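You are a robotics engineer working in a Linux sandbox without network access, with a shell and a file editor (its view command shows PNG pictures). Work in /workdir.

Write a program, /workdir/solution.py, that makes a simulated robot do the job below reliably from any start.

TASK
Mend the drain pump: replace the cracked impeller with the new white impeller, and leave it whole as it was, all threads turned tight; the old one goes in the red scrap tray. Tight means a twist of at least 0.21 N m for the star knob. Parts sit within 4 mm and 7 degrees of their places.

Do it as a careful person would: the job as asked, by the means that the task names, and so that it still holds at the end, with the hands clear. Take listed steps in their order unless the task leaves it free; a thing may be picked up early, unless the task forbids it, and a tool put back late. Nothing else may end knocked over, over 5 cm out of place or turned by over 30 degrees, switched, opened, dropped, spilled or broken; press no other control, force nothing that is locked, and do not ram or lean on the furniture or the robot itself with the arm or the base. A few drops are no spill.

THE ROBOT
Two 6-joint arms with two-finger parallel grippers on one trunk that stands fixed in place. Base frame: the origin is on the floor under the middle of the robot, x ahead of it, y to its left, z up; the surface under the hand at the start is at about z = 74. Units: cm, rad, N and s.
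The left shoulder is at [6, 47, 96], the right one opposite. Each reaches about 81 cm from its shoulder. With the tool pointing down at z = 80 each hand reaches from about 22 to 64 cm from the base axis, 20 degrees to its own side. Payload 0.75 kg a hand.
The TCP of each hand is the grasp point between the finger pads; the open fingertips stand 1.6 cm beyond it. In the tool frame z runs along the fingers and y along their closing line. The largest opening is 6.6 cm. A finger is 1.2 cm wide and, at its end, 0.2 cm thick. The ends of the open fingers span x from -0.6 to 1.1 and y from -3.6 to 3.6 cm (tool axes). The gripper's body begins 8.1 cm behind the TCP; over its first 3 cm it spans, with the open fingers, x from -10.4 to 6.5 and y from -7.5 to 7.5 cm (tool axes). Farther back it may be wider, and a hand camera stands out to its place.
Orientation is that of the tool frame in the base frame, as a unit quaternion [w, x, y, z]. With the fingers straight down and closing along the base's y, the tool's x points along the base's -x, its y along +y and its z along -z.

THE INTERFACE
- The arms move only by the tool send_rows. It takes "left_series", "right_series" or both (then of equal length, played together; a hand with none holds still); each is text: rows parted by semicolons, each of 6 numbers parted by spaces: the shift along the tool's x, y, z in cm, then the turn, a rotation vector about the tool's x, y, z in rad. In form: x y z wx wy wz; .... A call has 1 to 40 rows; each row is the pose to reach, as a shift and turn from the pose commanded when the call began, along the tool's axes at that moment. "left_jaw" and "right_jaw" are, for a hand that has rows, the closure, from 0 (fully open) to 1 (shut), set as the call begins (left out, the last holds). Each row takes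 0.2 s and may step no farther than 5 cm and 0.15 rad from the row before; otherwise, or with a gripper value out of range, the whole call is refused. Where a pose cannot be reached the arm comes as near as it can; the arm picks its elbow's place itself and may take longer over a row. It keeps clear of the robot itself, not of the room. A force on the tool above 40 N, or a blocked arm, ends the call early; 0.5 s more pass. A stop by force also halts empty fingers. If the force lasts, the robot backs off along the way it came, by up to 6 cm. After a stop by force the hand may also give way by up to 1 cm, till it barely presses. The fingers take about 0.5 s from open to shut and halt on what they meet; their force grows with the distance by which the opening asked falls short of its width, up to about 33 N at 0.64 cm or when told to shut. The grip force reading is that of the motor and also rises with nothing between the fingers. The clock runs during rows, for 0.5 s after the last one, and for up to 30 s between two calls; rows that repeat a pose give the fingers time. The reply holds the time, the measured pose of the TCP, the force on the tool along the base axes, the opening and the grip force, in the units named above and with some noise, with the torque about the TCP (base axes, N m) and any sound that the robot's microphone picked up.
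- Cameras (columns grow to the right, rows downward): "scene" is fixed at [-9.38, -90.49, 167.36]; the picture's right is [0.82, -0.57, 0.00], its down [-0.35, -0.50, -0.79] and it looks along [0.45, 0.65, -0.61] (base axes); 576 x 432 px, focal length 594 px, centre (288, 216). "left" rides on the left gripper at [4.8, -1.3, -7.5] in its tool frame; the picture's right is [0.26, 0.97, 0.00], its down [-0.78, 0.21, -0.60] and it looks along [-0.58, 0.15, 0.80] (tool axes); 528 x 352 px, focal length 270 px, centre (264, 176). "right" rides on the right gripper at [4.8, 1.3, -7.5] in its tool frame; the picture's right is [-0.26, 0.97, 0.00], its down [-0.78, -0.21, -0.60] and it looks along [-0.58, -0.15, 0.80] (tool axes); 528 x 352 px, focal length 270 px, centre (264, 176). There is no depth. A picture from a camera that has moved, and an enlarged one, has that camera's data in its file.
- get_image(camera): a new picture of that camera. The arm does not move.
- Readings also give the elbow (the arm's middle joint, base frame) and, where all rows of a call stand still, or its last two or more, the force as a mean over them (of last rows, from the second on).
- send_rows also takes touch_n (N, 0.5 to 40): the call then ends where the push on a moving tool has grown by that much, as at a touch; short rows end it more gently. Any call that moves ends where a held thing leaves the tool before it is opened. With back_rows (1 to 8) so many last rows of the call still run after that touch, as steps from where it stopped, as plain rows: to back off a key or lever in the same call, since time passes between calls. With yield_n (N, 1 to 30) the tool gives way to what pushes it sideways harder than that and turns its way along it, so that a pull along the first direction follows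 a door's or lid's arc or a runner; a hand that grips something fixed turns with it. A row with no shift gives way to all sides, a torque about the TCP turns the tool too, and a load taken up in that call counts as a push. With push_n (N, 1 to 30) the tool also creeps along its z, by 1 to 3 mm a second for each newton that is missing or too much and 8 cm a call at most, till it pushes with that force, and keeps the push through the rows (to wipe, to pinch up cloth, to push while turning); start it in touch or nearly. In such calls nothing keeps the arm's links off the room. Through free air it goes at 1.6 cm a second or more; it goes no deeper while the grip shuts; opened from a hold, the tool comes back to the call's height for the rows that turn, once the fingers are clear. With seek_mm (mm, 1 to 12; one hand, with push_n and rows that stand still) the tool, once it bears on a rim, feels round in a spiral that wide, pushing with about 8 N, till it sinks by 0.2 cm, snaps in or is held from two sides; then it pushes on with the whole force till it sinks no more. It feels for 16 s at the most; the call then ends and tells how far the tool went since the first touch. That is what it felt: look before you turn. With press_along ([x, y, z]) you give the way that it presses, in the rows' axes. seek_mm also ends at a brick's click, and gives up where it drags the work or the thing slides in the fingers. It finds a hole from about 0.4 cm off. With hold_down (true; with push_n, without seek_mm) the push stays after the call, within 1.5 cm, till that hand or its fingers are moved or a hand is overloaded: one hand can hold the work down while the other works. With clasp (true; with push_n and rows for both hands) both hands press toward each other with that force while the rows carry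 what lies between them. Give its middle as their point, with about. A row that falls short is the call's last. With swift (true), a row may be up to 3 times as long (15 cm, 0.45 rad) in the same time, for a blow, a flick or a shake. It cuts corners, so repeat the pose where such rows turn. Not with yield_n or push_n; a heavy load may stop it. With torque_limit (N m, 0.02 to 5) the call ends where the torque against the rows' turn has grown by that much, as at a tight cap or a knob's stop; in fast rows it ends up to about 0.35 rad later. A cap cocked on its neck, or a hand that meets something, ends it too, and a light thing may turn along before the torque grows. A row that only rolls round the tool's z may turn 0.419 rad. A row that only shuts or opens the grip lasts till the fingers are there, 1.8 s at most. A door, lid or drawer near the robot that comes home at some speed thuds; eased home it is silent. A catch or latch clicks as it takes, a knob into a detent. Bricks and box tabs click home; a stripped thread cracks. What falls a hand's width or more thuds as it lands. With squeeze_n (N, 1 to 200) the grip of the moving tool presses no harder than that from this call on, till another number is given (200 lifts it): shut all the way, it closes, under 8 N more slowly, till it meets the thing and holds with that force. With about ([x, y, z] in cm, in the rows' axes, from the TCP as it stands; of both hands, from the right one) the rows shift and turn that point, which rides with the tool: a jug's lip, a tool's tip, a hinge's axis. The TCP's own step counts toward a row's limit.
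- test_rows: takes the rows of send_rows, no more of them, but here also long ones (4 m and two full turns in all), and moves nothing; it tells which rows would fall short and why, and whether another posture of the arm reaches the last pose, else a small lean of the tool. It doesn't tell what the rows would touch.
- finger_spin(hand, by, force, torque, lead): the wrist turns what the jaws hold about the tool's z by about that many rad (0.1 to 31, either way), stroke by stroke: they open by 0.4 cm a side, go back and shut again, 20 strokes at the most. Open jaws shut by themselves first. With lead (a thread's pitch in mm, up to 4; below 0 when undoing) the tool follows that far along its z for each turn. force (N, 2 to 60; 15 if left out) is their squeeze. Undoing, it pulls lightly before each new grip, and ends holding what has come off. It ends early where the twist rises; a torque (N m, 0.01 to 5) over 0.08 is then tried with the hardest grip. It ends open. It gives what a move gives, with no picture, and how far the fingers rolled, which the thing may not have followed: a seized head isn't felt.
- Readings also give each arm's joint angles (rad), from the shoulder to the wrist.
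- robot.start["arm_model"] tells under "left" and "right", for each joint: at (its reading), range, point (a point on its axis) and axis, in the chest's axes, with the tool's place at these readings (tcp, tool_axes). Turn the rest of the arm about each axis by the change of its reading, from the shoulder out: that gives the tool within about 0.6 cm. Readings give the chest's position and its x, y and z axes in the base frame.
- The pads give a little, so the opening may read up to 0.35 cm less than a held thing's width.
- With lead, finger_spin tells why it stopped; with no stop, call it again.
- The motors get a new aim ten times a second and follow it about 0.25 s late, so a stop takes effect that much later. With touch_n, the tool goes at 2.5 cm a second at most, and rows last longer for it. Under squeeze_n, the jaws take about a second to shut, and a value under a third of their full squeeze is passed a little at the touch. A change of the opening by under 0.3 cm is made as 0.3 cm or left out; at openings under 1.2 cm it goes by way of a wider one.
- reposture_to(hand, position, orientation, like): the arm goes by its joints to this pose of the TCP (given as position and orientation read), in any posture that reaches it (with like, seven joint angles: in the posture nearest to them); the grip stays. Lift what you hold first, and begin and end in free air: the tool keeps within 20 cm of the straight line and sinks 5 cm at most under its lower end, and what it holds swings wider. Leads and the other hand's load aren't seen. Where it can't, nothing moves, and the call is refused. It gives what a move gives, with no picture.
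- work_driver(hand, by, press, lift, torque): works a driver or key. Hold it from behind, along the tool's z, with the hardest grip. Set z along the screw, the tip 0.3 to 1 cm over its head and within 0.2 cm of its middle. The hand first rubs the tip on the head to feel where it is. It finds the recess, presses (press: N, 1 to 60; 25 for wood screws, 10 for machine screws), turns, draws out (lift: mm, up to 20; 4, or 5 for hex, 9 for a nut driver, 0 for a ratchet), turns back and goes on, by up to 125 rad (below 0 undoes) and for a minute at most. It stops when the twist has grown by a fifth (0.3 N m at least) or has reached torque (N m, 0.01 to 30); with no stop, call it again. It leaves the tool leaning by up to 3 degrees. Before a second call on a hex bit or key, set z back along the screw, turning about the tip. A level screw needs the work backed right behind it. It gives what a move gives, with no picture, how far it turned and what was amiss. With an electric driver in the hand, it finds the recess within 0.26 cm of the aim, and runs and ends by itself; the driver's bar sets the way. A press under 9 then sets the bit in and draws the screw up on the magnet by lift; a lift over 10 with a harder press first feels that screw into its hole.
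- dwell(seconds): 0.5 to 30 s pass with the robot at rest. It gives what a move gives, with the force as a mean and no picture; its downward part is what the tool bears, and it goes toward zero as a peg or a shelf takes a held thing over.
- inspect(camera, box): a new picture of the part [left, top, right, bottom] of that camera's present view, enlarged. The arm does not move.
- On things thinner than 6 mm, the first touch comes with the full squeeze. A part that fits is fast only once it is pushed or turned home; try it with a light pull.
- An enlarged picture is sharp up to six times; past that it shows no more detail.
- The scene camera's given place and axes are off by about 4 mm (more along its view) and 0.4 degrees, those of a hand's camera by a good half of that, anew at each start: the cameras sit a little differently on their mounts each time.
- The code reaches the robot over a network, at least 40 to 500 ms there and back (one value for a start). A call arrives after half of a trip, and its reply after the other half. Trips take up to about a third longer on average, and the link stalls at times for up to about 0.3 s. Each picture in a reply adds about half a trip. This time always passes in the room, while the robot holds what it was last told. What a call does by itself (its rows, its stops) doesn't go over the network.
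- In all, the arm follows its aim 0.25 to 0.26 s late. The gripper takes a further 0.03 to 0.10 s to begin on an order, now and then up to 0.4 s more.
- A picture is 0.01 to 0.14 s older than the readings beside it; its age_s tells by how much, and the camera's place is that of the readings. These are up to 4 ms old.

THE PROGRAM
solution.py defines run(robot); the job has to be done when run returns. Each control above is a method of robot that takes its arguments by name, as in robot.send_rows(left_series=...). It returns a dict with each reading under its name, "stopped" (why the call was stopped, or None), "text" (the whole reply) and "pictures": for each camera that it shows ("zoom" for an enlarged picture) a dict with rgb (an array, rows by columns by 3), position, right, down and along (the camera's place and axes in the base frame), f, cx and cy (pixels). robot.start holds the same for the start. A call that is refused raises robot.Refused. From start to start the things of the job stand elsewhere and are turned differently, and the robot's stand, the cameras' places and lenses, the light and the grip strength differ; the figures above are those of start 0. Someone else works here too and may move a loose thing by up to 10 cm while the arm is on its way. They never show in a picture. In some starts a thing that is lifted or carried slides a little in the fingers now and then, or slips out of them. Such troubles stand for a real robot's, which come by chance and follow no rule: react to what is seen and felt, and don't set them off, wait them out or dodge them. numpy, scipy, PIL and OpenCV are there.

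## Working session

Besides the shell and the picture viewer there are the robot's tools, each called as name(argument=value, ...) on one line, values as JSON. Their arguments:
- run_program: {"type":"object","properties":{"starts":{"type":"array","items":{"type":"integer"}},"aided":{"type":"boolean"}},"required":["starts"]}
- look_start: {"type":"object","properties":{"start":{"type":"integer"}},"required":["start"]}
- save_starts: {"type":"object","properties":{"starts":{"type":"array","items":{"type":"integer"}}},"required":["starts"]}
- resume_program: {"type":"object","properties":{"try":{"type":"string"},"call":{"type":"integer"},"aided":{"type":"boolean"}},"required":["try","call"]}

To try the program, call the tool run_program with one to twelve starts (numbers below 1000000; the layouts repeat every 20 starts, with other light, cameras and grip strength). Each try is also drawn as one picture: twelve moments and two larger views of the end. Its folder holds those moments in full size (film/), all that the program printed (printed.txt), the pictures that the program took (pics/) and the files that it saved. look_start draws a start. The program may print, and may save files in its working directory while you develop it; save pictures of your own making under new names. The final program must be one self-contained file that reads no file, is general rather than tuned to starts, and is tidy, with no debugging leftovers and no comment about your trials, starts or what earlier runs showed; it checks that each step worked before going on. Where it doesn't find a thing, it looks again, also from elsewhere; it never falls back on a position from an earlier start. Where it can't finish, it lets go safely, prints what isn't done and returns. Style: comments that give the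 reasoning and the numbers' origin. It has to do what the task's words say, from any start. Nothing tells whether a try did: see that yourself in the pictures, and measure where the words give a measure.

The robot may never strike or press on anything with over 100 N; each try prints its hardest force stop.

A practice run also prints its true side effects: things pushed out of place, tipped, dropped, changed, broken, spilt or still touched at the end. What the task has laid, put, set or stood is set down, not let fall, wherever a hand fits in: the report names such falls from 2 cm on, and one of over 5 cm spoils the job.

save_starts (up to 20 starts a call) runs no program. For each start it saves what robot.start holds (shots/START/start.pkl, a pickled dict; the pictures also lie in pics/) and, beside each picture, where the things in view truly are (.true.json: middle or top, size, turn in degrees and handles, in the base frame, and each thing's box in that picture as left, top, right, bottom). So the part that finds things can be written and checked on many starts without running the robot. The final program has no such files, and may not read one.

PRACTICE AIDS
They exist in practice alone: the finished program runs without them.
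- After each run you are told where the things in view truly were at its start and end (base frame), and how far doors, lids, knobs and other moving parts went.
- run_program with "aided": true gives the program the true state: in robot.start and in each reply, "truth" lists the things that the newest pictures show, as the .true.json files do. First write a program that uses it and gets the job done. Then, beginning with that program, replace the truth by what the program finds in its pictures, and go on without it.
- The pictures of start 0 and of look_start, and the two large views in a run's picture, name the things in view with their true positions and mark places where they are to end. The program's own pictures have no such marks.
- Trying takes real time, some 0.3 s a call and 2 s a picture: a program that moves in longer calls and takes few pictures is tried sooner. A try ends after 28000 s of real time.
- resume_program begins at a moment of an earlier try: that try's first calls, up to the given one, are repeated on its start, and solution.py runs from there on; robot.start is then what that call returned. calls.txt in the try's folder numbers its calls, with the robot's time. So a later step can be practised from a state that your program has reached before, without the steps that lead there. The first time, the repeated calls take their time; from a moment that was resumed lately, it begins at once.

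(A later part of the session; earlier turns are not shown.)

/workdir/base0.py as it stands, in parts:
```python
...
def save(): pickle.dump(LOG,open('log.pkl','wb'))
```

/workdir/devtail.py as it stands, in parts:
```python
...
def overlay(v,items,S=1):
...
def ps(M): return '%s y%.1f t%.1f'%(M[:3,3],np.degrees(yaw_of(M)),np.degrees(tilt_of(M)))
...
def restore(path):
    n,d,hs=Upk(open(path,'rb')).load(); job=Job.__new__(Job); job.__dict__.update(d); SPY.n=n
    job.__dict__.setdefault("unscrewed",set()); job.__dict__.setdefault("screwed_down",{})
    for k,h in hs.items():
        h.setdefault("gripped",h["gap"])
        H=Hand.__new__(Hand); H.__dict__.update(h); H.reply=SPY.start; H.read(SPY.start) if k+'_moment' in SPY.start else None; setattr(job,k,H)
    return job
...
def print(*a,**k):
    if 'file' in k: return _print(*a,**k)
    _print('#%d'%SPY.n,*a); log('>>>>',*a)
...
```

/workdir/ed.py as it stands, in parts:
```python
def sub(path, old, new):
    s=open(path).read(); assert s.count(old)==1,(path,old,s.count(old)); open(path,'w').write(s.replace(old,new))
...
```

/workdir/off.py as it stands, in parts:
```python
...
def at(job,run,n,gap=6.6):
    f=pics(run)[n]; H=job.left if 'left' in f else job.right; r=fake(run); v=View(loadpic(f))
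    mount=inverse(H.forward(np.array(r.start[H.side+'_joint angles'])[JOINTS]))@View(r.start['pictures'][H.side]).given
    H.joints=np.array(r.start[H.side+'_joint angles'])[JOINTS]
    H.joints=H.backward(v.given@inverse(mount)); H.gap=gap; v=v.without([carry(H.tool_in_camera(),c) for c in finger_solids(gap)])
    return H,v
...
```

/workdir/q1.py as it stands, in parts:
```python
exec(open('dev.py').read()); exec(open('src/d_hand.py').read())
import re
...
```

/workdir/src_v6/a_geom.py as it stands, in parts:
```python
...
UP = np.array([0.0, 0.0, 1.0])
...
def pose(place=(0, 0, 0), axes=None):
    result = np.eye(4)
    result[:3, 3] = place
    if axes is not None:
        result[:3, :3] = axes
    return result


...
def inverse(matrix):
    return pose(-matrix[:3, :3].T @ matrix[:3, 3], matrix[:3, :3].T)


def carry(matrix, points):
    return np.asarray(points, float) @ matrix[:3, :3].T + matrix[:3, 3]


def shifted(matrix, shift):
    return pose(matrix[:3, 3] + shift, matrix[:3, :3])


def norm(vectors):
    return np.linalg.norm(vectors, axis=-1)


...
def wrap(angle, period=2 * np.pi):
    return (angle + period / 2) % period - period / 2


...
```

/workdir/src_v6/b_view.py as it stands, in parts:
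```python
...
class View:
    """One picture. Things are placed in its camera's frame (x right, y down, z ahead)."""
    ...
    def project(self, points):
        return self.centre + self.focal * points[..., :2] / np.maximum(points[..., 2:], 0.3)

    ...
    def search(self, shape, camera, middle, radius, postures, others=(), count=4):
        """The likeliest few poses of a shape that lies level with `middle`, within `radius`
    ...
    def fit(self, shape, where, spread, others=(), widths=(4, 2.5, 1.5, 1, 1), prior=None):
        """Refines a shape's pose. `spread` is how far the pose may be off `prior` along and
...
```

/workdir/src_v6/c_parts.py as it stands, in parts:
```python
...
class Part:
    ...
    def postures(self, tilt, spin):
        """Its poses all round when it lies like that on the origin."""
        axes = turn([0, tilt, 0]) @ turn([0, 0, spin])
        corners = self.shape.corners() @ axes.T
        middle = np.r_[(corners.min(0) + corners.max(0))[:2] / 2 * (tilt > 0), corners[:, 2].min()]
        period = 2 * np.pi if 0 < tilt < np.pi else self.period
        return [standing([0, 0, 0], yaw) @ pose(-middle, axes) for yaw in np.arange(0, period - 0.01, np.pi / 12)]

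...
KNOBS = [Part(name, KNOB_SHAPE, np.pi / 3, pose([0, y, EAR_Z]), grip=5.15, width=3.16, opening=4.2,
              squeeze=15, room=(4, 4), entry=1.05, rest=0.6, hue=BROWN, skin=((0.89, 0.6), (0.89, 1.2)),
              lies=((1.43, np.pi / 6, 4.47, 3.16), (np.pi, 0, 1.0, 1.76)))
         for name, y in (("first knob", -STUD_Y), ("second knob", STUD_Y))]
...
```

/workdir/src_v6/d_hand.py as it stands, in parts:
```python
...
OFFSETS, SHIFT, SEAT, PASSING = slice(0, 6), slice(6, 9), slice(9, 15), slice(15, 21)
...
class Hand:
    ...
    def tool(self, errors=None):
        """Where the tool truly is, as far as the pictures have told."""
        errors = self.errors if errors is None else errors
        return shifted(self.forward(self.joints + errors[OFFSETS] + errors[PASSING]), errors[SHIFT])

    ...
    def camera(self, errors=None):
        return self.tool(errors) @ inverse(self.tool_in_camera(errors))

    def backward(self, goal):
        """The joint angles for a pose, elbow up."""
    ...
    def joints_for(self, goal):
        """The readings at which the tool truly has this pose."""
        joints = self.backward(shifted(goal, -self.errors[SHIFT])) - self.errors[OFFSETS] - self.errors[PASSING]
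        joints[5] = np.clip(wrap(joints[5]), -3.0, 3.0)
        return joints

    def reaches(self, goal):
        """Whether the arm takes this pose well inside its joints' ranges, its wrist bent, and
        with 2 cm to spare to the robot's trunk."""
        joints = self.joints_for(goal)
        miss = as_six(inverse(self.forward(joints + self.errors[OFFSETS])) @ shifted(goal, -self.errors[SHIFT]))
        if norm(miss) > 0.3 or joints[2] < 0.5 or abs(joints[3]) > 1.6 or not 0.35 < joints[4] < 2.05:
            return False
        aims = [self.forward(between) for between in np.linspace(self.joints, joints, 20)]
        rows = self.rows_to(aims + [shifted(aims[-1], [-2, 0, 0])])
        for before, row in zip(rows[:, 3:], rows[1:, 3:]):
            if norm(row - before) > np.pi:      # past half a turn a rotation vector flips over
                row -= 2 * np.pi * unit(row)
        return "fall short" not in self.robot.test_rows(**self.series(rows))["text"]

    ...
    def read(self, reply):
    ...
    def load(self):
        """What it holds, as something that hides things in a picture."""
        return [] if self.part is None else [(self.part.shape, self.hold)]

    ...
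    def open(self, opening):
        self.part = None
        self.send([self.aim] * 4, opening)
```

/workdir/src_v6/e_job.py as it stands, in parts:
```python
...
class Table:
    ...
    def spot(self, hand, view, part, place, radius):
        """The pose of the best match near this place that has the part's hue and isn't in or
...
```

```bash
cd /workdir; export OMP_NUM_THREADS=1 OPENBLAS_NUM_THREADS=1; python3 - <<'E'
exec(open('off.py').read())
job=restore('runs/066_start62/ck_11_1.pkl')
for n in (634,642,681):
    H,v=at(job,'066_start62',n,3.0)
    print(n,np.round(H.joints,2), ps(H.tool()))
job=restore('runs/066_start62/ck_11_2.pkl'); print(job.right.joints)
job=restore('runs/066_start62/ck_11_3.pkl'); print(job.right.joints, ps(job.right.tool()))
job=restore('runs/066_start62/ck_11_4.pkl'); print(job.right.joints, ps(job.right.tool()), job.right.gap)
E
cat devtail.py | head -150
```

```text
634 [ 0.2   0.27  2.71 -1.63  0.44 -0.25] [ 28.94 -51.25  76.09] y125.9 t152.4
642 [ 0.33  0.3   2.65 -1.45  0.87  2.94] [ 30.39 -54.92  80.66] y-68.7 t130.0
681 [-0.48  0.65  1.98  0.17  1.29 -2.99] [ 28.37 -55.02  76.34] y139.5 t134.0
[ 0.31  0.35  2.69 -1.63  0.85 -0.59]
[ 0.03 -0.51  2.25 -0.26  1.49 -0.04] [ 24.28 -51.53 100.75] y132.5 t164.8
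[-0.18  0.29  1.88 -0.15  1.57 -1.39] [ 32.61 -54.91  90.04] y-67.3 t144.0 0.0

# ---- dev helpers
import pickle, time, traceback
np.set_printoptions(precision=2,suppress=True,linewidth=200)
LOGF=open('log.txt','w'); SNAP=True; VERB=True
def log(*a): print(*a,file=LOGF,flush=True)
def overlay(v,items,S=1):
    im=cv2.resize((255*(v.rgb/255.)**0.7).astype(np.uint8),None,fx=S,fy=S,interpolation=cv2.INTER_CUBIC)
    for k,(sh,w) in enumerate(items):
        P,T=v.outline(sh,w,[it for j,it in enumerate(items) if j!=k],spacing=4)
        if not len(P): continue
        sp,n=v.spots_and_normals(w,P,T); d,s=v.nearest_edges(sp,n,1)
        for u,dd,ss in zip(sp,d,s):
            col=(0,255,0) if abs(dd)<1.2 and ss>0.3 else (255,0,0)
            cv2.circle(im,tuple(np.round((u*S-0.5)*16).astype(int)),10,col,-1,cv2.LINE_AA,4)
    return im
def snap(name,v,items=()):
    if SNAP: cv2.imwrite('d%04d_%s.jpg'%(SPY.n,name.replace(' ','')),overlay(v,items)[...,::-1])
class Spy:
    def __init__(s,r):
        global SPY
        s._r=r; s.start=r.start; s.Refused=r.Refused; s.n=0; s.truth={}; SPY=s
    def __getattr__(s,k):
        f=getattr(s._r,k)
        def g(**a):
            s.n+=1; r=f(**a)
            if r.get('truth'): s.truth=r['truth']
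            r={x:y for x,y in r.items() if x!='truth'}
            std=('stops so far','time','left_','right_','chest','right joints','left joints','truth')
            extra=[l for l in r['text'].split('\n') if not l.startswith(std) and l!='taken' and 'of its own' not in l]
            if extra: log('   !!#%d'%s.n,k,{x:y for x,y in a.items() if 'series' not in x},'|'.join(extra))
            return r
        return g
def tr(*names):
    out=['%s %s y%s t%s'%(t['name'].split()[-1],t.get('centre'),t['yaw'],t.get('tilt')) for t in SPY.truth if any(n in t['name'] for n in names)]
    if out: log('      truth',' | '.join(out))
def ps(M): return '%s y%.1f t%.1f'%(M[:3,3],np.degrees(yaw_of(M)),np.degrees(tilt_of(M)))
def st(H,name):
    log('   #%d'%SPY.n,H.side[0],name,'t',H.reply['time'],H.tool()[:3,3],'gap',H.gap,'F',H.force,'M',H.reply[H.side+'_moment'],'q6 %.3f'%H.joints[5])
def after(cls,name,post):
    f=getattr(cls,name)
    def g(s,*a,**k):
        try: r=f(s,*a,**k)
        except Setback as e:
            if name in('see','see_hold') and not getattr(e,'shown',0): e.shown=1; log('   FAIL',name,e,'share %.2f'%LAST['fit'].share,LAST['fit'].count); snap('fail',LAST['view'],[(LAST['shape'],LAST['fit'].where)])
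            raise
        post(s,r,*a,**k); return r
    setattr(cls,name,g)
LAST={}
def _fit(v,r,shape,*a,**k): LAST.update(fit=r,view=v,shape=shape); LAST.setdefault('all',[]).append(r)
after(View,'fit',_fit)
ATTEMPTS=8
def _best():
    f=max(LAST.pop('all',[LAST['fit']]),key=Fit.merit); return '%.2f/%d'%(f.share,f.count)
def _obs(H,r,view,name,shape,others=(),drift=0):
    log('   #%d'%SPY.n,H.side[0],'obs',name,r,_best(),ps(H.where(name)))
after(Hand,'observe',_obs)
after(Table,'see_mounted',lambda J,r,H,v,p: log('      mounted',p.name,r,_best(),ps(inverse(p.seat)@J.mounted[p])))
def _hold(J,r,H,v):
    t=inverse(H.tool_in_camera())@H.hold; log('   #%d'%SPY.n,'hold',H.part.name,r,_best(),ps(pose(axes=DOWN)@t))
    if not r: snap('failhold',v,H.load())
after(Table,'see_hold',_hold)
def _see(J,v,H,p,*a,**k):
    b=PUMP if p in J.mounted else p; w=inverse(H.camera()); items=[(J.shape_of(b),w@H.where(b.name))]+H.load()
    if p in J.mounted: items.append((Shape([],p.shape.marks),w@J.where(H,p))) if p in KNOBS else None
    snap(p.name,v,items)
    if H.part is not None and b is PUMP: log('      over seat',ps(inverse(H.where('pump')@H.part.seat)@H.camera()@H.hold))
after(Table,'see',_see)
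def _spot(J,r,H,v,p,place,radius):
    log('   #%d'%SPY.n,'spot',p.name,place,[(round(float(f.share),2),f.count) for f in sorted(LAST.pop('all',[]),key=Fit.merit)[::-1][:6]],None if r is None else ps(r)); snap('spot'+p.name,v,[] if r is None else [(J.shape_of(p),inverse(H.camera())@r)])
after(Table,'spot',_spot)
after(Table,'bare_place',lambda J,r,p,*a: log('   #%d'%SPY.n,'bare',p.name,r))
after(Table,'find_tray',lambda J,r,*a: log('   #%d'%SPY.n,'tray',J.tray))
after(Hand,'shut',lambda H,r,*a,**k: st(H,'shut'))
after(Hand,'roll',lambda H,r,a,*b,**k: st(H,'roll %.2f %s'%(a,r)) if H.gap<3.8 or abs(a)<0.05 else None)
after(Hand,'move',lambda H,r,g,*a,**k: st(H,'push %s goal %s'%(k['push'],g[:3,3])) if k.get('push') is not None and np.any(k['push']) else None)
after(Hand,'settle',lambda H,r,g,*a,**k: log('   #%d'%SPY.n,'settled',(H.tool()-g)[:3,3]*10,'mm') if VERB else None)
BYNAME={p.name:p for p in PARTS}
class Pk(pickle.Pickler):
    def persistent_id(s,o):
        if isinstance(o,Part): return o.name
        if isinstance(o,Spy): return 'robot'
class Upk(pickle.Unpickler):
    def persistent_load(s,i): return SPY if i=='robot' else BYNAME[i]
def ckpt(job,name):
    d={k:v for k,v in job.__dict__.items() if k not in('left','right')}
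    hs={k:{a:b for a,b in getattr(job,k).__dict__.items() if a!='reply'} for k in('left','right')}
    Pk(open('ck_%s.pkl'%name,'wb')).dump((SPY.n,d,hs)); log('CKPT',name,SPY.n)
def restore(path):
    n,d,hs=Upk(open(path,'rb')).load(); job=Job.__new__(Job); job.__dict__.update(d); SPY.n=n
    job.__dict__.setdefault("unscrewed",set()); job.__dict__.setdefault("screwed_down",{})
    for k,h in hs.items():
        h.setdefault("gripped",h["gap"])
        H=Hand.__new__(Hand); H.__dict__.update(h); H.reply=SPY.start; H.read(SPY.start) if k+'_moment' in SPY.start else None; setattr(job,k,H)
    return job
_print=print
def print(*a,**k):
    if 'file' in k: return _print(*a,**k)
    _print('#%d'%SPY.n,*a); log('>>>>',*a)
def devrun(robot,ck=None,first=0,last=99):
    robot=Spy(robot); job=restore('/workdir/runs/%s/ck_%s.pkl'%(ck,first)) if ck else Job(robot)
    steps=job.steps(); i=int(str(first).split('_')[0])
    while i<len(steps) and i<=last and job.attempt<ATTEMPTS:
        name,step=steps[i]
        log('=== STEP',i,name,'attempt',job.attempt,'cpu %.0f'%time.process_time())
        try:
            if job.attempt: job.recover(); log('--- recovered',[p.name for p in job.mounted])
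            step()
        except (Setback,robot.Refused) as e:
            print('Setback in',name,':',e); log('     at',' > '.join('%s:%d'%(f.name,f.lineno) for f in traceback.extract_tb(e.__traceback__) if f.name not in('g','devrun')))
            job.attempt+=1; ckpt(job,'%d_%d'%(i,job.attempt)); tr('')
        except Exception as e:
            print('XXXX',traceback.format_exc()); tr(''); return
        else:
            job.attempt=0; i+=1; tr('motor','knob','housing','guard','impeller'); ckpt(job,i)
    if job.attempt:
        print('GIVING UP'); job.let_go()
    else: print('done up to',i,'cpu %.0f'%time.process_time())
after(Table,'find',lambda J,r,H,p: tr(p.name.split()[-1]))
```

```bash
cd /workdir; export OMP_NUM_THREADS=1 OPENBLAS_NUM_THREADS=1; python3 - <<'E'
exec(open('off.py').read())
import pickle
ims=[]
for s in (62,63,66,68):
    st=pickle.load(open(f'shots/{s}/start.pkl','rb'))
    v=View(st['pictures']['scene'])
    im=v.rgb.copy()
    for x in range(10,100,10):
        for y in range(-80,81,10):
            u=v.project(carry(inverse(v.given),np.array([[x,y,74.]])))[0]
            cv2.circle(im,tuple(int(a) for a in u),2,(255,0,0) if y in(-60,) or x==20 else (0,255,0),-1)
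    ims.append(im)
from PIL import Image
Image.fromarray(np.vstack([np.hstack(ims[:2]),np.hstack(ims[2:])])).save('m0.png')
E
cat src/a_geom.py src/b_view.py
```

```text
from contextlib import suppress
from copy import copy
from dataclasses import dataclass
from functools import partial

import cv2
import numpy as np
from scipy.spatial.transform import Rotation

# ---------------------------------------------------------------------------
# Poses: 4 x 4 matrices, lengths in cm.
# ---------------------------------------------------------------------------

UP = np.array([0.0, 0.0, 1.0])


def turn(vector):
    return cv2.Rodrigues(np.asarray(vector, float))[0]


def turn_vector(matrix):
    return Rotation.from_matrix(matrix[:3, :3]).as_rotvec()


def pose(place=(0, 0, 0), axes=None):
    result = np.eye(4)
    result[:3, 3] = place
    if axes is not None:
        result[:3, :3] = axes
    return result


def standing(place, yaw=0.0):
    return pose(place, turn([0, 0, yaw]))


def nudge(six):
    """The pose for a shift and a rotation vector."""
    return pose(six[:3], turn(six[3:]))


def as_six(matrix):
    return np.r_[matrix[:3, 3], turn_vector(matrix)]


def inverse(matrix):
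    return pose(-matrix[:3, :3].T @ matrix[:3, 3], matrix[:3, :3].T)


def carry(matrix, points):
    return np.asarray(points, float) @ matrix[:3, :3].T + matrix[:3, 3]


def shifted(matrix, shift):
    return pose(matrix[:3, 3] + shift, matrix[:3, :3])


def norm(vectors):
    return np.linalg.norm(vectors, axis=-1)


def unit(vectors):
    return vectors / (norm(vectors)[..., None] + 1e-12)


def yaw_of(matrix):
    return np.arctan2(matrix[1, 0] - matrix[0, 1], matrix[0, 0] + matrix[1, 1])


def tilt_of(matrix):
    return np.arccos(np.clip(matrix[2, 2], -1, 1))


def variance(spreads):
    return np.diag(np.square(spreads, dtype=float))


def wrap(angle, period=2 * np.pi):
    return (angle + period / 2) % period - period / 2


# ---------------------------------------------------------------------------
# Shapes: convex solids that hide what is behind them, and edges to look for.
# ---------------------------------------------------------------------------

def ring(radius, z, x=0.0, y=0.0, count=32):
    angles = np.arange(count) * 2 * np.pi / count
    return np.c_[x + radius * np.cos(angles), y + radius * np.sin(angles), np.full(count, z)]


def arc(radius, start, end, x=0.0, y=0.0, count=5):
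    angles = np.linspace(start, end, count)
    return np.c_[x + radius * np.cos(angles), y + radius * np.sin(angles)]


def loop(corners):
    return np.stack([corners, np.roll(corners, -1, 0)], 1)


def line(*corners):
    corners = np.array(corners, float)
    return np.stack([corners[:-1], corners[1:]], 1)


class Solid:
    """The body between two like outlines. `show` names the edges that a picture shows: l(ow
    outline), h(igh outline), s(ides; of a round body its two flanks). A bore is another solid."""

    def __init__(self, low, high, show="lhs", round_=False, bore=None):
        self.low, self.high = np.asarray(low, float), np.asarray(high, float)
        self.show, self.round, self.bore = show, round_, bore
        middle = (self.low.mean(0) + self.high.mean(0)) / 2
        along = np.roll(self.low + self.high, -1, 0) - self.low - self.high
        cap = np.cross(along[0], along[len(along) // 4 or 1])
        normals = unit(np.vstack([np.cross(along, self.high - self.low), cap, cap]))
        anchors = np.vstack([self.low, self.low[0], self.high[0]])
        normals *= np.sign(((anchors - middle) * normals).sum(1))[:, None]
        self.normals, self.offsets = normals, (normals * anchors).sum(1)
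        self.corners = np.vstack([self.low, self.high])
        self.middle, self.reach = middle, norm(self.corners - middle).max()

    def edges(self, eye):
        found = [loop(outline) for key, outline in (("l", self.low), ("h", self.high))
                 if key in self.show]
        if "s" in self.show:
            sides = np.stack([self.low, self.high], 1)
            if self.round:
                facing = self.normals[:-2] @ eye > self.offsets[:-2]
                sides = sides[facing != np.roll(facing, 1)]
            found.append(sides)
        return np.concatenate(found) if found else np.zeros((0, 2, 3))

    def passage(self, eye, rays, grown):
        """At which shares of their lengths these rays enter and leave it."""
        slope = rays @ self.normals.T
        cut = (self.offsets + grown - self.normals @ eye) / np.where(slope == 0, 1e-12, slope)
        return np.where(slope < 0, cut, 0).max(1, initial=0), np.where(slope >= 0, cut, 1).min(1, initial=1)

    def hides(self, eye, points):
        """Which points lie in or behind it; it is shaved by 0.15 mm to spare its own edges."""
        rays = points - eye
        share = np.clip(rays @ (self.middle - eye) / (rays * rays).sum(1), 0, 1)
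        near = np.flatnonzero(norm(eye + share[:, None] * rays - self.middle) < self.reach)
        enter, leave = self.passage(eye, rays[near], -0.015)
        hidden = np.zeros(len(points), bool)
        hidden[near] = enter < leave
        if self.bore is not None:
            bore_enter, bore_leave = self.bore.passage(eye, rays[near], 0.015)
            hidden[near] &= (enter < bore_enter) | (leave > bore_leave)
        return hidden


def drum(radius, z0, z1, x=0.0, y=0.0, top_radius=None, show="lhs", bore=None):
    return Solid(ring(radius, z0, x, y), ring(top_radius or radius, z1, x, y), show, True, bore)


def block(x0, x1, y0, y1, z0, z1, show="lhs"):
    corners = np.array([[x0, y0], [x1, y0], [x1, y1], [x0, y1]])
    return Solid(np.c_[corners, [z0] * 4], np.c_[corners, [z1] * 4], show)


def placed(solid, matrix):
    return Solid(carry(matrix, solid.low), carry(matrix, solid.high), solid.show, solid.round,
                 solid.bore and placed(solid.bore, matrix))


class Shape:
    """Solids, and further edges (bores, ribs) that belong to none of them."""

    def __init__(self, solids, marks=()):
        self.solids, self.marks = list(solids), list(marks)

    def edges(self, eye):
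        return np.concatenate([solid.edges(eye) for solid in self.solids] + self.marks)

    def hides(self, eye, points):
        hidden = np.zeros(len(points), bool)
        for solid in self.solids:
            hidden |= solid.hides(eye, points)
        return hidden

    def corners(self):
        return np.vstack([solid.corners for solid in self.solids] + [mark[:, 0] for mark in self.marks])

    def distance(self, points):
        """How far each point is outside it at least; below 0 inside."""
        return np.min([(points @ solid.normals.T - solid.offsets).max(1) for solid in self.solids], 0)

    def at(self, matrix):
        return Shape([placed(solid, matrix) for solid in self.solids],
                     [carry(matrix, mark) for mark in self.marks])

    def __add__(self, other):
        return Shape(self.solids + other.solids, self.marks + other.marks)


# ---------------------------------------------------------------------------
# Pictures: fitting a shape's edges to the edges in a picture.
# ---------------------------------------------------------------------------

def lookup(image, spots):
    """Values between pixels; a pixel's middle lies at +0.5."""
    flat = (spots.reshape(-1, 2) - 0.5).astype(np.float32)
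    count = len(flat)
    grid = np.resize(flat, (-(-count // 512) or 1, 512, 2))
    values = cv2.remap(image, grid, None, cv2.INTER_LINEAR, borderMode=cv2.BORDER_CONSTANT)
    return values.reshape((-1,) + image.shape[2:])[:count].reshape(spots.shape[:-1] + image.shape[2:])


def square(steps):
    """A level grid of points."""
    x, y = np.meshgrid(steps, steps)
    return np.c_[x.ravel(), y.ravel(), np.zeros(x.size)]


def distinct(spots, cell):
    """The indices of one spot for each cell of so many pixels. Edges that run together in a
    picture, as the guard's bars do edge-on, must score only once."""
    return np.sort(np.unique(spots // cell @ [1, 9999], return_index=True)[1])


def likeliest(scored, count):
    """The best few of these scored poses; the bare table scores under 0.1."""
    return [where for score, where in sorted(scored, key=lambda entry: -entry[0])[:count] if score > 0.1]


class View:
    """One picture. Things are placed in its camera's frame (x right, y down, z ahead)."""

    def __init__(self, picture):
        self.rgb = np.asarray(picture["rgb"], np.uint8)
        self.focal = float(picture["f"])
        self.centre = np.array([picture["cx"], picture["cy"]], float)
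        self.size = np.array(self.rgb.shape[1::-1])
        axes = np.array([picture["right"], picture["down"], picture["along"]], float).T
        self.given = pose(picture["position"], Rotation.from_matrix(axes).as_matrix())
        self.blocked = np.zeros(self.rgb.shape[:2], np.float32)
        self.burnt = (cv2.blur(self.rgb, (3, 3)).min(2) > 248).astype(np.float32)
        # The square root of the brightness lifts the edges between dark parts.
        self.tone = np.sqrt(self.rgb.astype(np.float32) + 12) * 22
        self.fields = {}

    def project(self, points):
        return self.centre + self.focal * points[..., :2] / np.maximum(points[..., 2:], 0.3)

    def rays(self, spots):
        flat = (np.asarray(spots, float) - self.centre) / self.focal
        return np.concatenate([flat, np.ones(flat.shape[:-1] + (1,))], -1)

    def without(self, bodies):
        """The same picture with these convex bodies blanked out; each is given by its corners."""
        view, mask = copy(self), np.zeros(self.blocked.shape, np.uint8)
        for corners in bodies:
            spots = np.clip(self.project(corners) - 0.5, -9999, 9999)
            cv2.fillConvexPoly(mask, cv2.convexHull(np.round(spots).astype(np.int32)), 1)
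        margin = 2 * int(self.focal / 100 + 0.5) + 1
        view.blocked, view.fields = np.maximum(self.blocked, cv2.dilate(mask, np.ones((margin, margin)))), {}
        return view

    def usable(self, spots):
        inside = ((spots > 3) & (spots < self.size - 3)).all(-1)
        return inside & (lookup(self.blocked, spots) < 0.1)

    def colours(self, points):
        """The colours at those of these points that the picture shows."""
        spots = self.project(points)
        return lookup(self.rgb, spots[self.usable(spots)]).astype(float).reshape(-1, 3)

    def edge_field(self, blur):
        """Per pixel, the cosine and sine of twice the edge's normal, times a strength that
        levels off at 1: a faint, true edge then counts nearly like a bright one."""
        if blur not in self.fields:
            soft = cv2.GaussianBlur(self.tone, (0, 0), 0.9)
            gx, gy = cv2.Sobel(soft, -1, 1, 0) / 8, cv2.Sobel(soft, -1, 0, 1) / 8
            power = (gx * gx + gy * gy).mean(2)
            field = np.dstack([(gx * gx - gy * gy).mean(2), 2 * (gx * gy).mean(2)])
            field = field / (power + 16)[..., None] * (self.blocked < 0.1)[..., None]
            self.fields[blur] = cv2.GaussianBlur(field, (0, 0), blur) * np.float32(max(1, blur / 1.5))
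        return self.fields[blur]

    def outline(self, shape, where, others=(), spacing=3.0, margin=0):
        """Points on the shape's visible edges, in its own frame, with the edges' directions.
        With a margin, also those behind the fingers or that many pixels outside the picture."""
        eye = inverse(where)[:3, 3]
        edges = shape.edges(eye)
        ends = carry(where, edges)
        lengths = norm(np.diff(self.project(ends), axis=1))[:, 0] * (ends[..., 2].min(1) > 1)
        bounds = np.r_[0, np.cumsum(np.minimum(lengths, 1500))]
        stations = np.arange(spacing / 2, bounds[-1], spacing)
        index = np.searchsorted(bounds, stations) - 1
        share = (stations - bounds[index]) / np.diff(bounds)[index]
        runs = edges[index, 1] - edges[index, 0]
        points = edges[index, 0] + share[:, None] * runs
        spots = self.project(carry(where, points))
        keep = (np.abs(spots - self.centre) < self.size / 2 + margin).all(1) if margin else self.usable(spots)
        points, runs = points[keep], runs[keep]
        keep = ~shape.hides(eye, points)
        for other, other_where in others:
            back = inverse(other_where)
            keep &= ~other.hides(back[:3, 3], carry(back @ where, points))
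        return points[keep], unit(runs[keep])

    def spots_and_normals(self, where, points, runs):
        spots = self.project(carry(where, points))
        along = unit(self.project(carry(where, points + 0.02 * runs)) - spots)
        return spots, along[..., ::-1] * [1, -1]

    def agreement(self, spots, normals, blur):
        """Per spot, how well an edge of the picture runs that way (-1 to 1)."""
        field = lookup(self.edge_field(blur), spots)
        nx, ny = normals[..., 0], normals[..., 1]
        return field[..., 0] * (nx * nx - ny * ny) + field[..., 1] * 2 * nx * ny

    def likeness(self, shape, where, others=()):
        """A quick score for one pose."""
        points, runs = self.outline(shape, where, others, spacing=6)
        return self.agreement(*self.spots_and_normals(where, points, runs), 2.0).sum() if len(points) else 0

    def best_shift(self, shape, where, shifts, others=()):
        """The score and the pose at the likeliest of these shifts, which must be so small
        that the outline hardly changes."""
        points, runs = self.outline(shape, where, others, spacing=4, margin=30)
        if len(points) < 15:
            return -1, where
        keep = distinct(self.project(carry(where, points)), 3)
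        keep = keep[::len(keep) // 100 + 1]
        points, runs = points[keep], runs[keep]
        spots = self.project(carry(where, points) + shifts[:, None])
        scores = self.agreement(spots, self.spots_and_normals(where, points, runs)[1], 2.0).mean(1)
        return scores.max(), shifted(where, shifts[scores.argmax()])

    def search(self, shape, camera, middle, radius, postures, others=(), count=4):
        """The likeliest few poses of a shape that lies level with `middle`, within `radius`
        of it, in one of `postures` (poses about that point). `camera` is in the base frame.
        Each tile of 8 cm has its own say, so that clutter in one can't outvote the rest."""
        world, found = inverse(camera), []
        tiles = int(np.ceil(radius / 4))
        half = radius / tiles
        for tile in square(np.arange(1 - tiles, tiles, 2) * half) + middle:
            seen = carry(world, tile)
            if tiles > 1 and (np.abs(self.project(seen) - self.centre) > self.size * 0.7).any():
                continue
            step = 2.0 * max(seen[2], 10) / self.focal
            shifts = square(np.arange(-(half // step), half // step + 1) * step) @ world[:3, :3].T
            found += likeliest([self.best_shift(shape, world @ shifted(posture, tile), shifts, others)
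                                for posture in postures], count)
        return found

    def nearest_edges(self, spots, normals, width):
        """Per spot, the distance along its normal to the likeliest edge, and a weight."""
        steps = np.arange(-np.ceil(2 * width + 2), np.ceil(2 * width + 2) + 0.1, 0.5)
        across = spots[:, None] + steps[None, :, None] * normals[:, None]
        along = (normals[:, ::-1] * [1, -1])[:, None]
        profile = sum(lookup(self.tone, across + k * along) for k in (-1.5, -0.5, 0.5, 1.5)) / 4
        slope = np.zeros(profile.shape[:2])
        slope[:, 2:-2] = norm(profile[:, 4:] + profile[:, 3:-1] - profile[:, 1:-3] - profile[:, :-4]) / 5.2
        before, here, after = slope[:, 2:-4], slope[:, 3:-3], slope[:, 4:-2]
        strength = here ** 2 / (here ** 2 + 25) * ((here > before) & (here >= after))
        strength *= self.usable(across[:, 3:-3])
        # A sharpened picture has faint echoes beside each true edge.
        strength *= np.minimum(1, 2 * here / (cv2.dilate(here, np.ones((1, 11))) + 1e-6)) ** 2
        best = np.argmax(strength * np.exp(-0.5 * (steps[3:-3] / width) ** 2), 1)
        pick = np.arange(len(spots)), best
        bend = np.minimum(before[pick] - 2 * here[pick] + after[pick], -1e-6)
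        fine = np.clip(0.25 * (before[pick] - after[pick]) / bend, -0.25, 0.25)
        return steps[3:-3][best] + fine, strength[pick]

    def fit(self, shape, where, spread, others=(), widths=(4, 2.5, 1.5, 1, 1), prior=None):
        """Refines a shape's pose. `spread` is how far the pose may be off `prior` along and
        about the shape's own axes (six standard deviations, or their covariance)."""
        spread = np.asarray(spread, float)
        stiffness = np.diag(spread ** -2) if spread.ndim == 1 else np.linalg.inv(spread)
        prior = where if prior is None else prior
        for width in widths:
            points, runs = self.outline(shape, where, others)
            if len(points) < 8:
                return Fit(where, np.zeros((6, 6)), 0.0, 0)
            spots, normals = self.spots_and_normals(where, points, runs)
            distance, strength = self.nearest_edges(spots, normals, width)
            goals = spots + distance[:, None] * normals
            for _ in range(4):
                seen = carry(where, points)
                miss = ((goals - self.project(seen)) * normals).sum(1)
                pull = np.c_[normals, -(normals * seen[:, :2]).sum(1) / seen[:, 2]]
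                pull = (pull * self.focal / seen[:, 2:]) @ where[:3, :3]
                rows = np.c_[pull, np.cross(points, pull)]
                # Neighbouring points err alike, so each counts as good to 1.5 px only.
                weight = strength / (1 + (miss / (0.7 * width)) ** 2) ** 2 / 1.5 ** 2
                information = rows.T @ (rows * weight[:, None])
                off = as_six(inverse(prior) @ where)
                step = np.linalg.solve(information + stiffness, rows.T @ (weight * miss) - stiffness @ off)
                where = where @ nudge(step)
        # No edge can show where the picture is burnt out, so such points count as a chance fit's do.
        hits = np.maximum(strength * (np.abs(miss) < 1.2), 0.4 * lookup(self.burnt, spots))[distinct(spots, 2)]
        return Fit(where, information, hits.mean(), len(hits))


class Fit:
    """A pose in the camera's frame, how firmly the picture pins it, which share of the
    outline was found, and how many points the outline had."""

    def __init__(self, where, information, share, count):
        self.where, self.information, self.share, self.count = where, information, share, count

    def merit(self):
        return self.share ** 2 * self.count

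    def weight(self, spread):
        """The inverse of the sum of its own covariance and `spread`."""
        return np.linalg.solve(np.eye(6) + self.information @ spread, self.information)
```

View /workdir/m0.png

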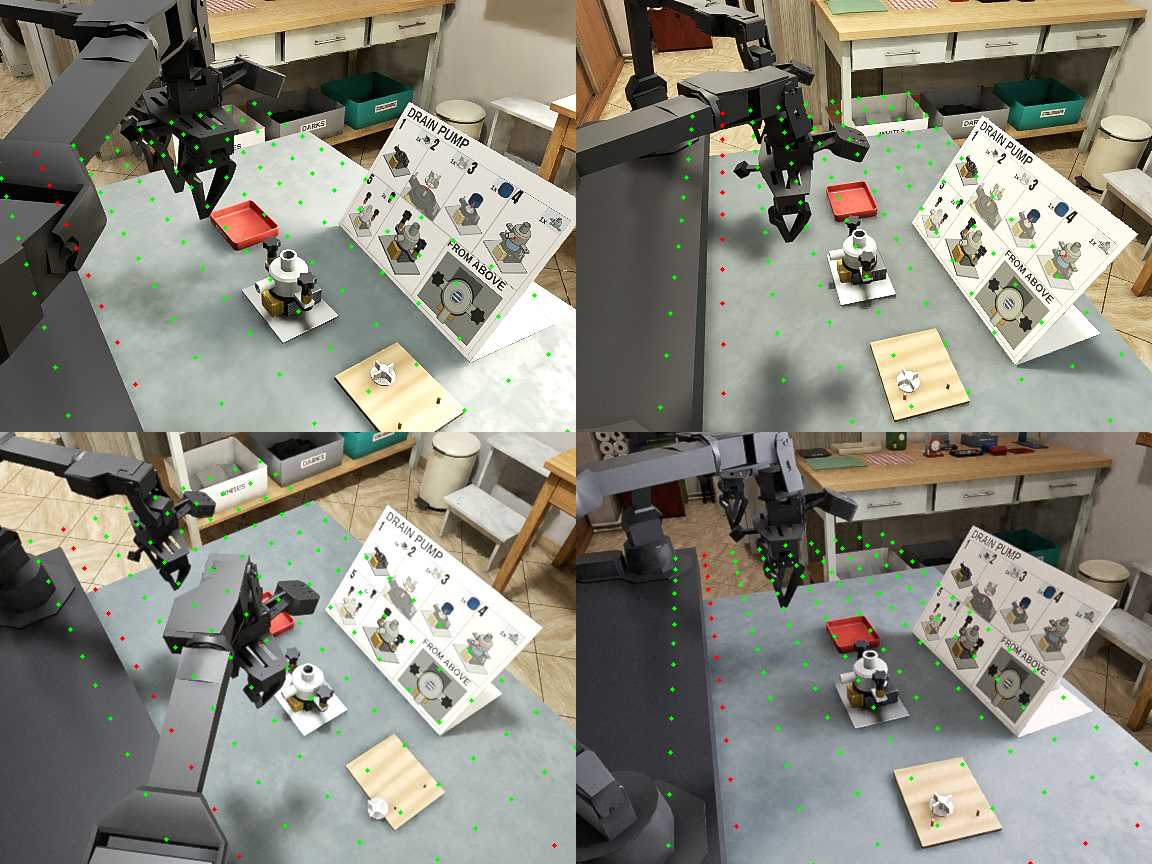

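```bash
cd /workdir; export OMP_NUM_THREADS=1 OPENBLAS_NUM_THREADS=1; cat > t16.py <<'E'
exec(open('off.py').read())
run='066_start62'
job=restore(f'runs/{run}/ck_11_1.pkl')
knob=KNOBS[1]
ims=[]
for n,place,r in ((588,[30.2,-55.5,74.01],14),(590,[29.24,-52.92,73.74],4),(594,[29.85,-52.75,73.28],4),(614,[29.95,-52.66,73.3],4),(618,[29.32,-52.95,73.62],4),(623,[29.69,-52.85,73.06],4)):
    H,v=at(job,run,n)
    w=job.spot(H,v,knob,np.array(place),r)
    print(n,ps(w))
    # wide brute force
    cam=H.camera(); best=[]
    for spin in np.arange(0,np.pi/3,np.pi/18):
        st=v.search(knob.shape,cam,np.array(place)+0.4*UP,4,knob.postures(1.41,spin),count=4)
        for s in st:
            f=v.fit(knob.shape,s,[0.7,0.7,0.7,0.1,0.1,0.2],(),(5,4,2.5,1.5,1,1)); best.append((f.share,f.count,spin,f.where))
    best.sort(key=lambda b:-b[0])
    print([(round(float(b[0]),2),b[1],round(float(b[2]),2)) for b in best[:8]],ps(cam@best[0][3]))
    im=overlay(v,[(knob.shape,best[0][3])],4); u=v.project(carry(best[0][3],[0,0,2.5]))*4
    x,y=int(u[0]),int(u[1]); im=cv2.copyMakeBorder(im,250,250,250,250,0); ims.append(im[y:y+500,x:x+500])
from PIL import Image
Image.fromarray(np.vstack([np.hstack(ims[:3]),np.hstack(ims[3:])])).save('m0.png')
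E
python3 t16.py
```

```text
588 [ 31.88 -55.98  74.83] y179.1 t80.5
[(0.85, 73, 0.17), (0.8, 75, 0.0), (0.78, 77, 0.7), (0.66, 73, 0.87), (0.59, 76, 0.52), (0.59, 75, 0.35), (0.55, 68, 0.17), (0.54, 77, 0.0)] [ 31.82 -56.02  74.84] y127.7 t81.1
590 None
[(0.86, 94, 0.17), (0.82, 100, 0.7), (0.81, 98, 0.87), (0.79, 96, 0.0), (0.57, 97, 0.35), (0.5, 98, 0.52), (0.48, 97, 0.35), (0.48, 96, 0.52)] [ 31.86 -56.01  74.63] y127.4 t80.0
594 [ 31.53 -56.42  74.19] y150.2 t82.5
[(0.87, 99, 0.17), (0.58, 100, 0.35), (0.56, 98, 0.52), (0.54, 103, 0.35), (0.53, 100, 0.7), (0.52, 99, 0.0), (0.51, 99, 0.52), (0.49, 93, 0.0)] [ 31.93 -55.99  74.57] y128.6 t80.5
614 None
[(0.82, 101, 0.17), (0.8, 100, 0.87), (0.78, 99, 0.0), (0.74, 106, 0.87), (0.6, 99, 0.0), (0.57, 98, 0.35), (0.51, 98, 0.52), (0.5, 100, 0.52)] [ 31.85 -56.03  74.5 ] y127.2 t79.8
618 None
[(0.85, 99, 0.17), (0.8, 98, 0.0), (0.77, 98, 0.87), (0.6, 96, 0.35), (0.48, 100, 0.7), (0.48, 100, 0.17), (0.48, 96, 0.52), (0.48, 97, 0.35)] [ 31.91 -55.97  74.68] y127.9 t80.5
623 None
[(0.8, 146, 0.87), (0.65, 144, 0.17), (0.6, 141, 0.0), (0.53, 142, 0.87), (0.53, 141, 0.35), (0.49, 139, 0.52), (0.48, 138, 0.7), (0.47, 154, 0.7)] [ 31.85 -55.56  74.67] y-172.3 t79.5
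```

View /workdir/m0.png

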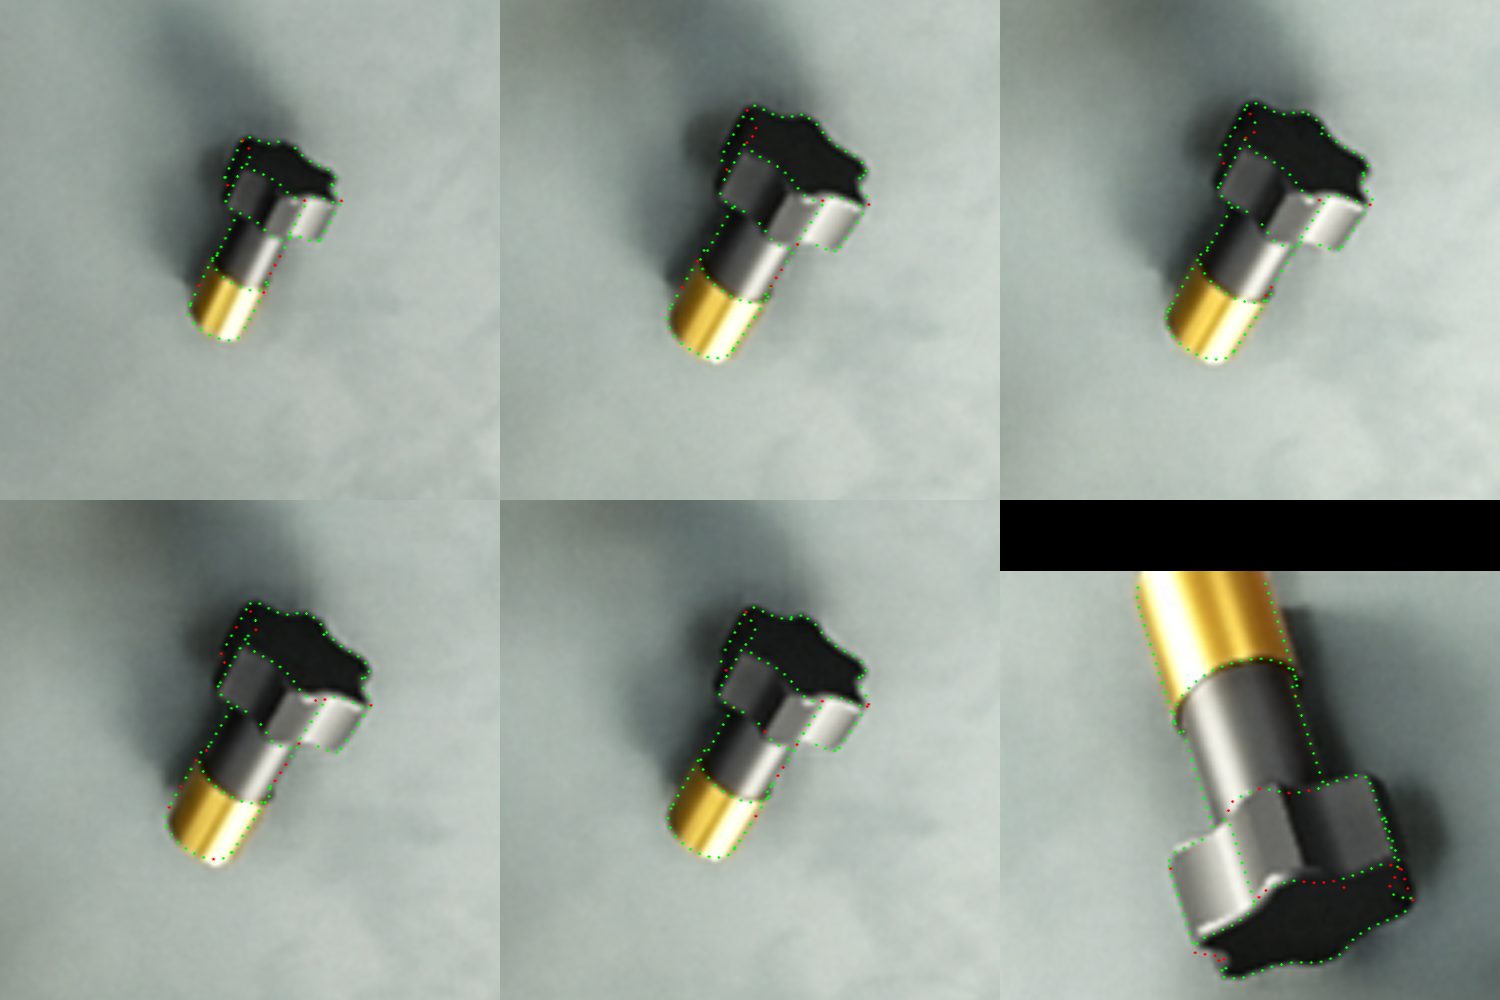

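```bash
cd /workdir; python3 - <<'E'
from ed import *
sub('src/c_parts.py',"lies=((1.43, np.pi / 6, 4.47, 3.16), (np.pi, 0, 1.0, 1.76)))","lies=((1.43, np.pi / 6, 4.47, 3.16), (1.39, 0, 4.47, 3.16), (np.pi, 0, 1.0, 1.76)))")
sub('src/d_hand.py','''        """The readings at which the tool truly has this pose."""
        joints = self.backward(shifted(goal, -self.errors[SHIFT])) - self.errors[OFFSETS] - self.errors[PASSING]
        joints[5] = np.clip(wrap(joints[5]), -3.0, 3.0)
        return joints
''','''        """The readings at which the tool truly has this pose. The last joint ends at 3.05 rad,
        and goes round the other way only if that does reach the pose."""
        joints = self.backward(shifted(goal, -self.errors[SHIFT])) - self.errors[OFFSETS] - self.errors[PASSING]
        joints[5] = wrap(joints[5]) if abs(wrap(joints[5])) < 3 else 3 * np.sign(joints[5])
        return joints
''')
sub('src/d_hand.py',"if norm(miss) > 0.3 or joints[2] < 0.5 or abs(joints[3]) > 1.6 or not 0.35 < joints[4] < 2.05:",
"if (norm(miss) > 0.3 or joints[2] < 0.5 or abs(joints[3]) > 1.6\n                or not 0.35 < joints[4] < 2.05 or abs(joints[5]) > 2.7):")
E
grep -n "Setback in" runs/066_start68/log.txt runs/066_start66/log.txt runs/066_start73/log.txt; awk '/=== STEP 11 .*attempt 0/,0' runs/066_start68/log.txt | cut -c1-210 | head -70
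```

```text
runs/066_start68/log.txt:466:>>>> Setback in screwing on the second knob : the second knob isn't where it was
runs/066_start68/log.txt:505:>>>> Setback in screwing on the second knob : the second knob isn't where it was
runs/066_start66/log.txt:164:>>>> Setback in taking off the second knob : the second knob doesn't come off
runs/066_start73/log.txt:324:>>>> Setback in fitting the housing : the housing isn't where it was
runs/066_start73/log.txt:412:>>>> Setback in screwing on the first knob : the first knob doesn't go down onto its seat
=== STEP 11 screwing on the second knob attempt 0 cpu 38
   #559 spot second knob [ 30.89 -58.11  74.  ] [(0.96, 64), (0.96, 63), (0.94, 66), (0.93, 64), (0.95, 62), (0.95, 62)] [ 30.81 -58.2   74.02] y30.4 t0.5
   #562 spot second knob [ 30.84 -58.21  73.61] [(0.95, 89), (0.91, 90), (0.9, 87), (0.85, 87), (0.4, 83)] [ 30.87 -58.14  73.77] y30.3 t1.2
   #562 r obs second knob True 0.95/89 [ 30.88 -58.14  73.72] y30.6 t1.2
      truth knob [31.2, -58.3, 76.5] y23.0 t0 | knob [35.0, -20.9, 82.5] y41.0 t0
   #566 r obs second knob True 0.90/98 [ 30.87 -58.11  73.76] y30.8 t1.0
   #567 settled [ 0.72 -0.41 -0.08] mm
   #568 r obs second knob False 0.04/139 [ 30.87 -58.11  73.76] y30.8 t1.0
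   FAIL see the second knob isn't where it was share 0.04 139
>>>> Setback in screwing on the second knob : the second knob isn't where it was
     at screw_on:1687 > fetch:1275 > reach:1204 > see:978
CKPT 11_1 568
      truth motor [34.9, -15.2, 77.5] y-90.0 t0 | housing [33.5, -15.2, 82.6] y-90.0 t0 | impeller [34.9, -15.2, 80.6] y-90.0 t0 | knob [40.3, -52.3, 75.3] y107.0 t81 | knob [35.0, -20.9, 82.5] y41.0 t0 | impel
=== STEP 11 screwing on the second knob attempt 1 cpu 39
   #575 r obs pump True 0.94/244 [ 34.42 -14.97  74.  ] y0.6 t0.0
--- recovered ['white impeller', 'lint guard', 'housing', 'first knob']
   #577 spot second knob [ 30.87 -58.11  74.  ] [(0.83, 27), (0.8, 23), (0.8, 22), (0.39, 72), (0.4, 67), (0.38, 69)] None
   #579 spot second knob [ 30. -50.  74.] [(0.97, 61), (0.96, 60), (0.97, 57), (0.63, 62), (0.6, 66), (0.59, 65)] [ 42.36 -51.72  75.22] y-143.6 t82.2
   #581 spot second knob [ 38.63 -52.2   73.91] [(0.98, 100), (0.96, 100), (0.98, 96), (0.53, 108), (0.44, 98), (0.38, 83)] [ 42.4  -51.84  74.88] y-144.0 t80.9
   #581 r obs second knob True 0.98/99 [ 42.4  -51.84  74.88] y-144.2 t80.9
      truth knob [40.3, -52.3, 75.3] y107.0 t81 | knob [35.0, -20.9, 82.5] y41.0 t0
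   !!#582 test_rows {} every row is in reach
   !!#583 test_rows {} every row is in reach
   #586 spot second knob [ 38.68 -52.26  73.61] [(0.98, 136), (0.98, 134), (0.53, 148), (0.56, 129), (0.43, 134), (0.37, 162)] [ 42.25 -51.78  74.7 ] y-143.8 t77.3
   #586 r obs second knob True 0.98/137 [ 42.25 -51.78  74.68] y-143.7 t77.2
   !!#587 test_rows {} every row is in reach
   !!#588 test_rows {} every row is in reach
   #590 r obs second knob True 0.96/134 [ 42.27 -51.79  74.69] y-143.7 t77.2
   #592 settled [ 0.47  0.35 -0.28] mm
   #593 r obs second knob True 0.92/171 [ 42.28 -51.76  74.68] y-144.0 t77.3
   #596 settled [-0.76 -0.93 -0.26] mm
   #597 r shut t 1422.3 [ 37.49 -52.4   76.51] gap 3.12 F [-0.9 -0.8  0.7] M [0.01, -0.05, 0.01] q6 2.742
   #598 hold second knob True 0.83/179 [-4.6  -0.06 -2.34] y31.3 t72.4
   !!#599 test_rows {} every row is in reach
   !!#600 test_rows {} every row is in reach
   #605 hold second knob True 0.80/179 [-4.7  -0.01 -2.12] y30.4 t76.9
   #606 r push [-0. -0. -2.] goal [ 30.05 -58.23  79.29] t 1446.2 [ 30.24 -58.65  79.37] gap 3.12 F [ 0.1 -0.1  6.5] M [0.04, 0.06, 0.01] q6 -3.000
   #612 spot second knob [ 29.51 -58.54  74.  ] [(0.95, 70), (0.9, 72), (0.67, 72), (0.59, 65), (0.54, 71), (0.53, 67)] [ 28.77 -57.76  74.76] y61.7 t79.9
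   #615 spot second knob [ 32.35 -56.68  73.49] [(0.86, 95), (0.78, 101), (0.79, 91), (0.51, 96), (0.46, 103), (0.42, 104)] [ 28.83 -57.75  74.81] y54.0 t77.1
   #615 r obs second knob True 0.92/90 [ 28.84 -57.8   74.78] y59.4 t78.9
      truth knob [31.6, -57.3, 75.3] y-69.0 t79 | knob [35.0, -20.9, 82.5] y41.0 t0
   !!#616 test_rows {} every row is in reach
   !!#617 test_rows {} every row is in reach
   #621 spot second knob [ 32.43 -56.78  73.52] [(0.51, 101), (0.5, 100), (0.37, 152), (0.36, 150), (0.43, 105), (0.36, 144)] None
   !!#622 test_rows {} every row is in reach
   !!#623 test_rows {} every row is in reach
   #625 r obs second knob False 0.49/97 [ 28.84 -57.8   74.78] y59.4 t78.9
   FAIL see the second knob isn't where it was share 0.46 93
>>>> Setback in screwing on the second knob : the second knob isn't where it was
     at screw_on:1687 > fetch:1278 > take_fallen:1260 > see:978
CKPT 11_2 625
      truth motor [34.9, -15.2, 77.5] y-90.0 t0 | housing [33.5, -15.2, 82.6] y-90.0 t0 | impeller [34.9, -15.2, 80.6] y-90.0 t0 | knob [31.6, -57.3, 75.3] y-69.0 t79 | knob [35.0, -20.9, 82.5] y41.0 t0 | impel
=== STEP 11 screwing on the second knob attempt 2 cpu 49
   #633 r obs pump True 0.93/246 [ 34.42 -14.97  74.  ] y0.6 t0.0
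--- recovered ['white impeller', 'lint guard', 'housing', 'first knob']
   #635 spot second knob [ 28.84 -57.8   74.  ] [(0.89, 70), (0.87, 69), (0.7, 71), (0.67, 63), (0.55, 70), (0.54, 68)] [ 28.73 -57.76  75.  ] y52.5 t79.4
   #637 spot second knob [ 32.34 -56.81  73.73] [(0.9, 87), (0.85, 89), (0.83, 91), (0.54, 95), (0.44, 101), (0.41, 112)] [ 28.9  -57.84  74.92] y57.3 t79.8
   #637 r obs second knob True 0.90/87 [ 28.92 -57.86  74.88] y60.5 t79.4
      truth knob [31.6, -57.3, 75.3] y-69.0 t79 | knob [35.0, -20.9, 82.5] y41.0 t0
   !!#638 test_rows {} every row is in reach
   !!#639 test_rows {} every row is in reach
   #642 spot second knob [ 32.51 -56.83  73.61] [(0.5, 103), (0.48, 106), (0.45, 118), (0.46, 104), (0.42, 113), (0.35, 162)] None
   !!#643 test_rows {} every row is in reach
   !!#644 test_rows {} every row is in reach
   #646 r obs second knob True 0.77/95 [ 28.96 -57.88  74.96] y70.9 t79.2
   #649 settled [ 0.75  0.2  -0.83] mm
   #650 r obs second knob True 0.94/106 [ 28.97 -57.87  74.95] y72.2 t79.1
   #653 settled [0.46 0.67 0.52] mm
   #654 r shut t 1551.7 [ 33.64 -56.54  76.68] gap 3.04 F [1.  0.6 0.9] M [0.01, 0.09, -0.01] q6 2.658
   #655 hold second knob True 0.86/84 [ 2.25 -0.03 -4.78] y-133.1 t33.9
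```

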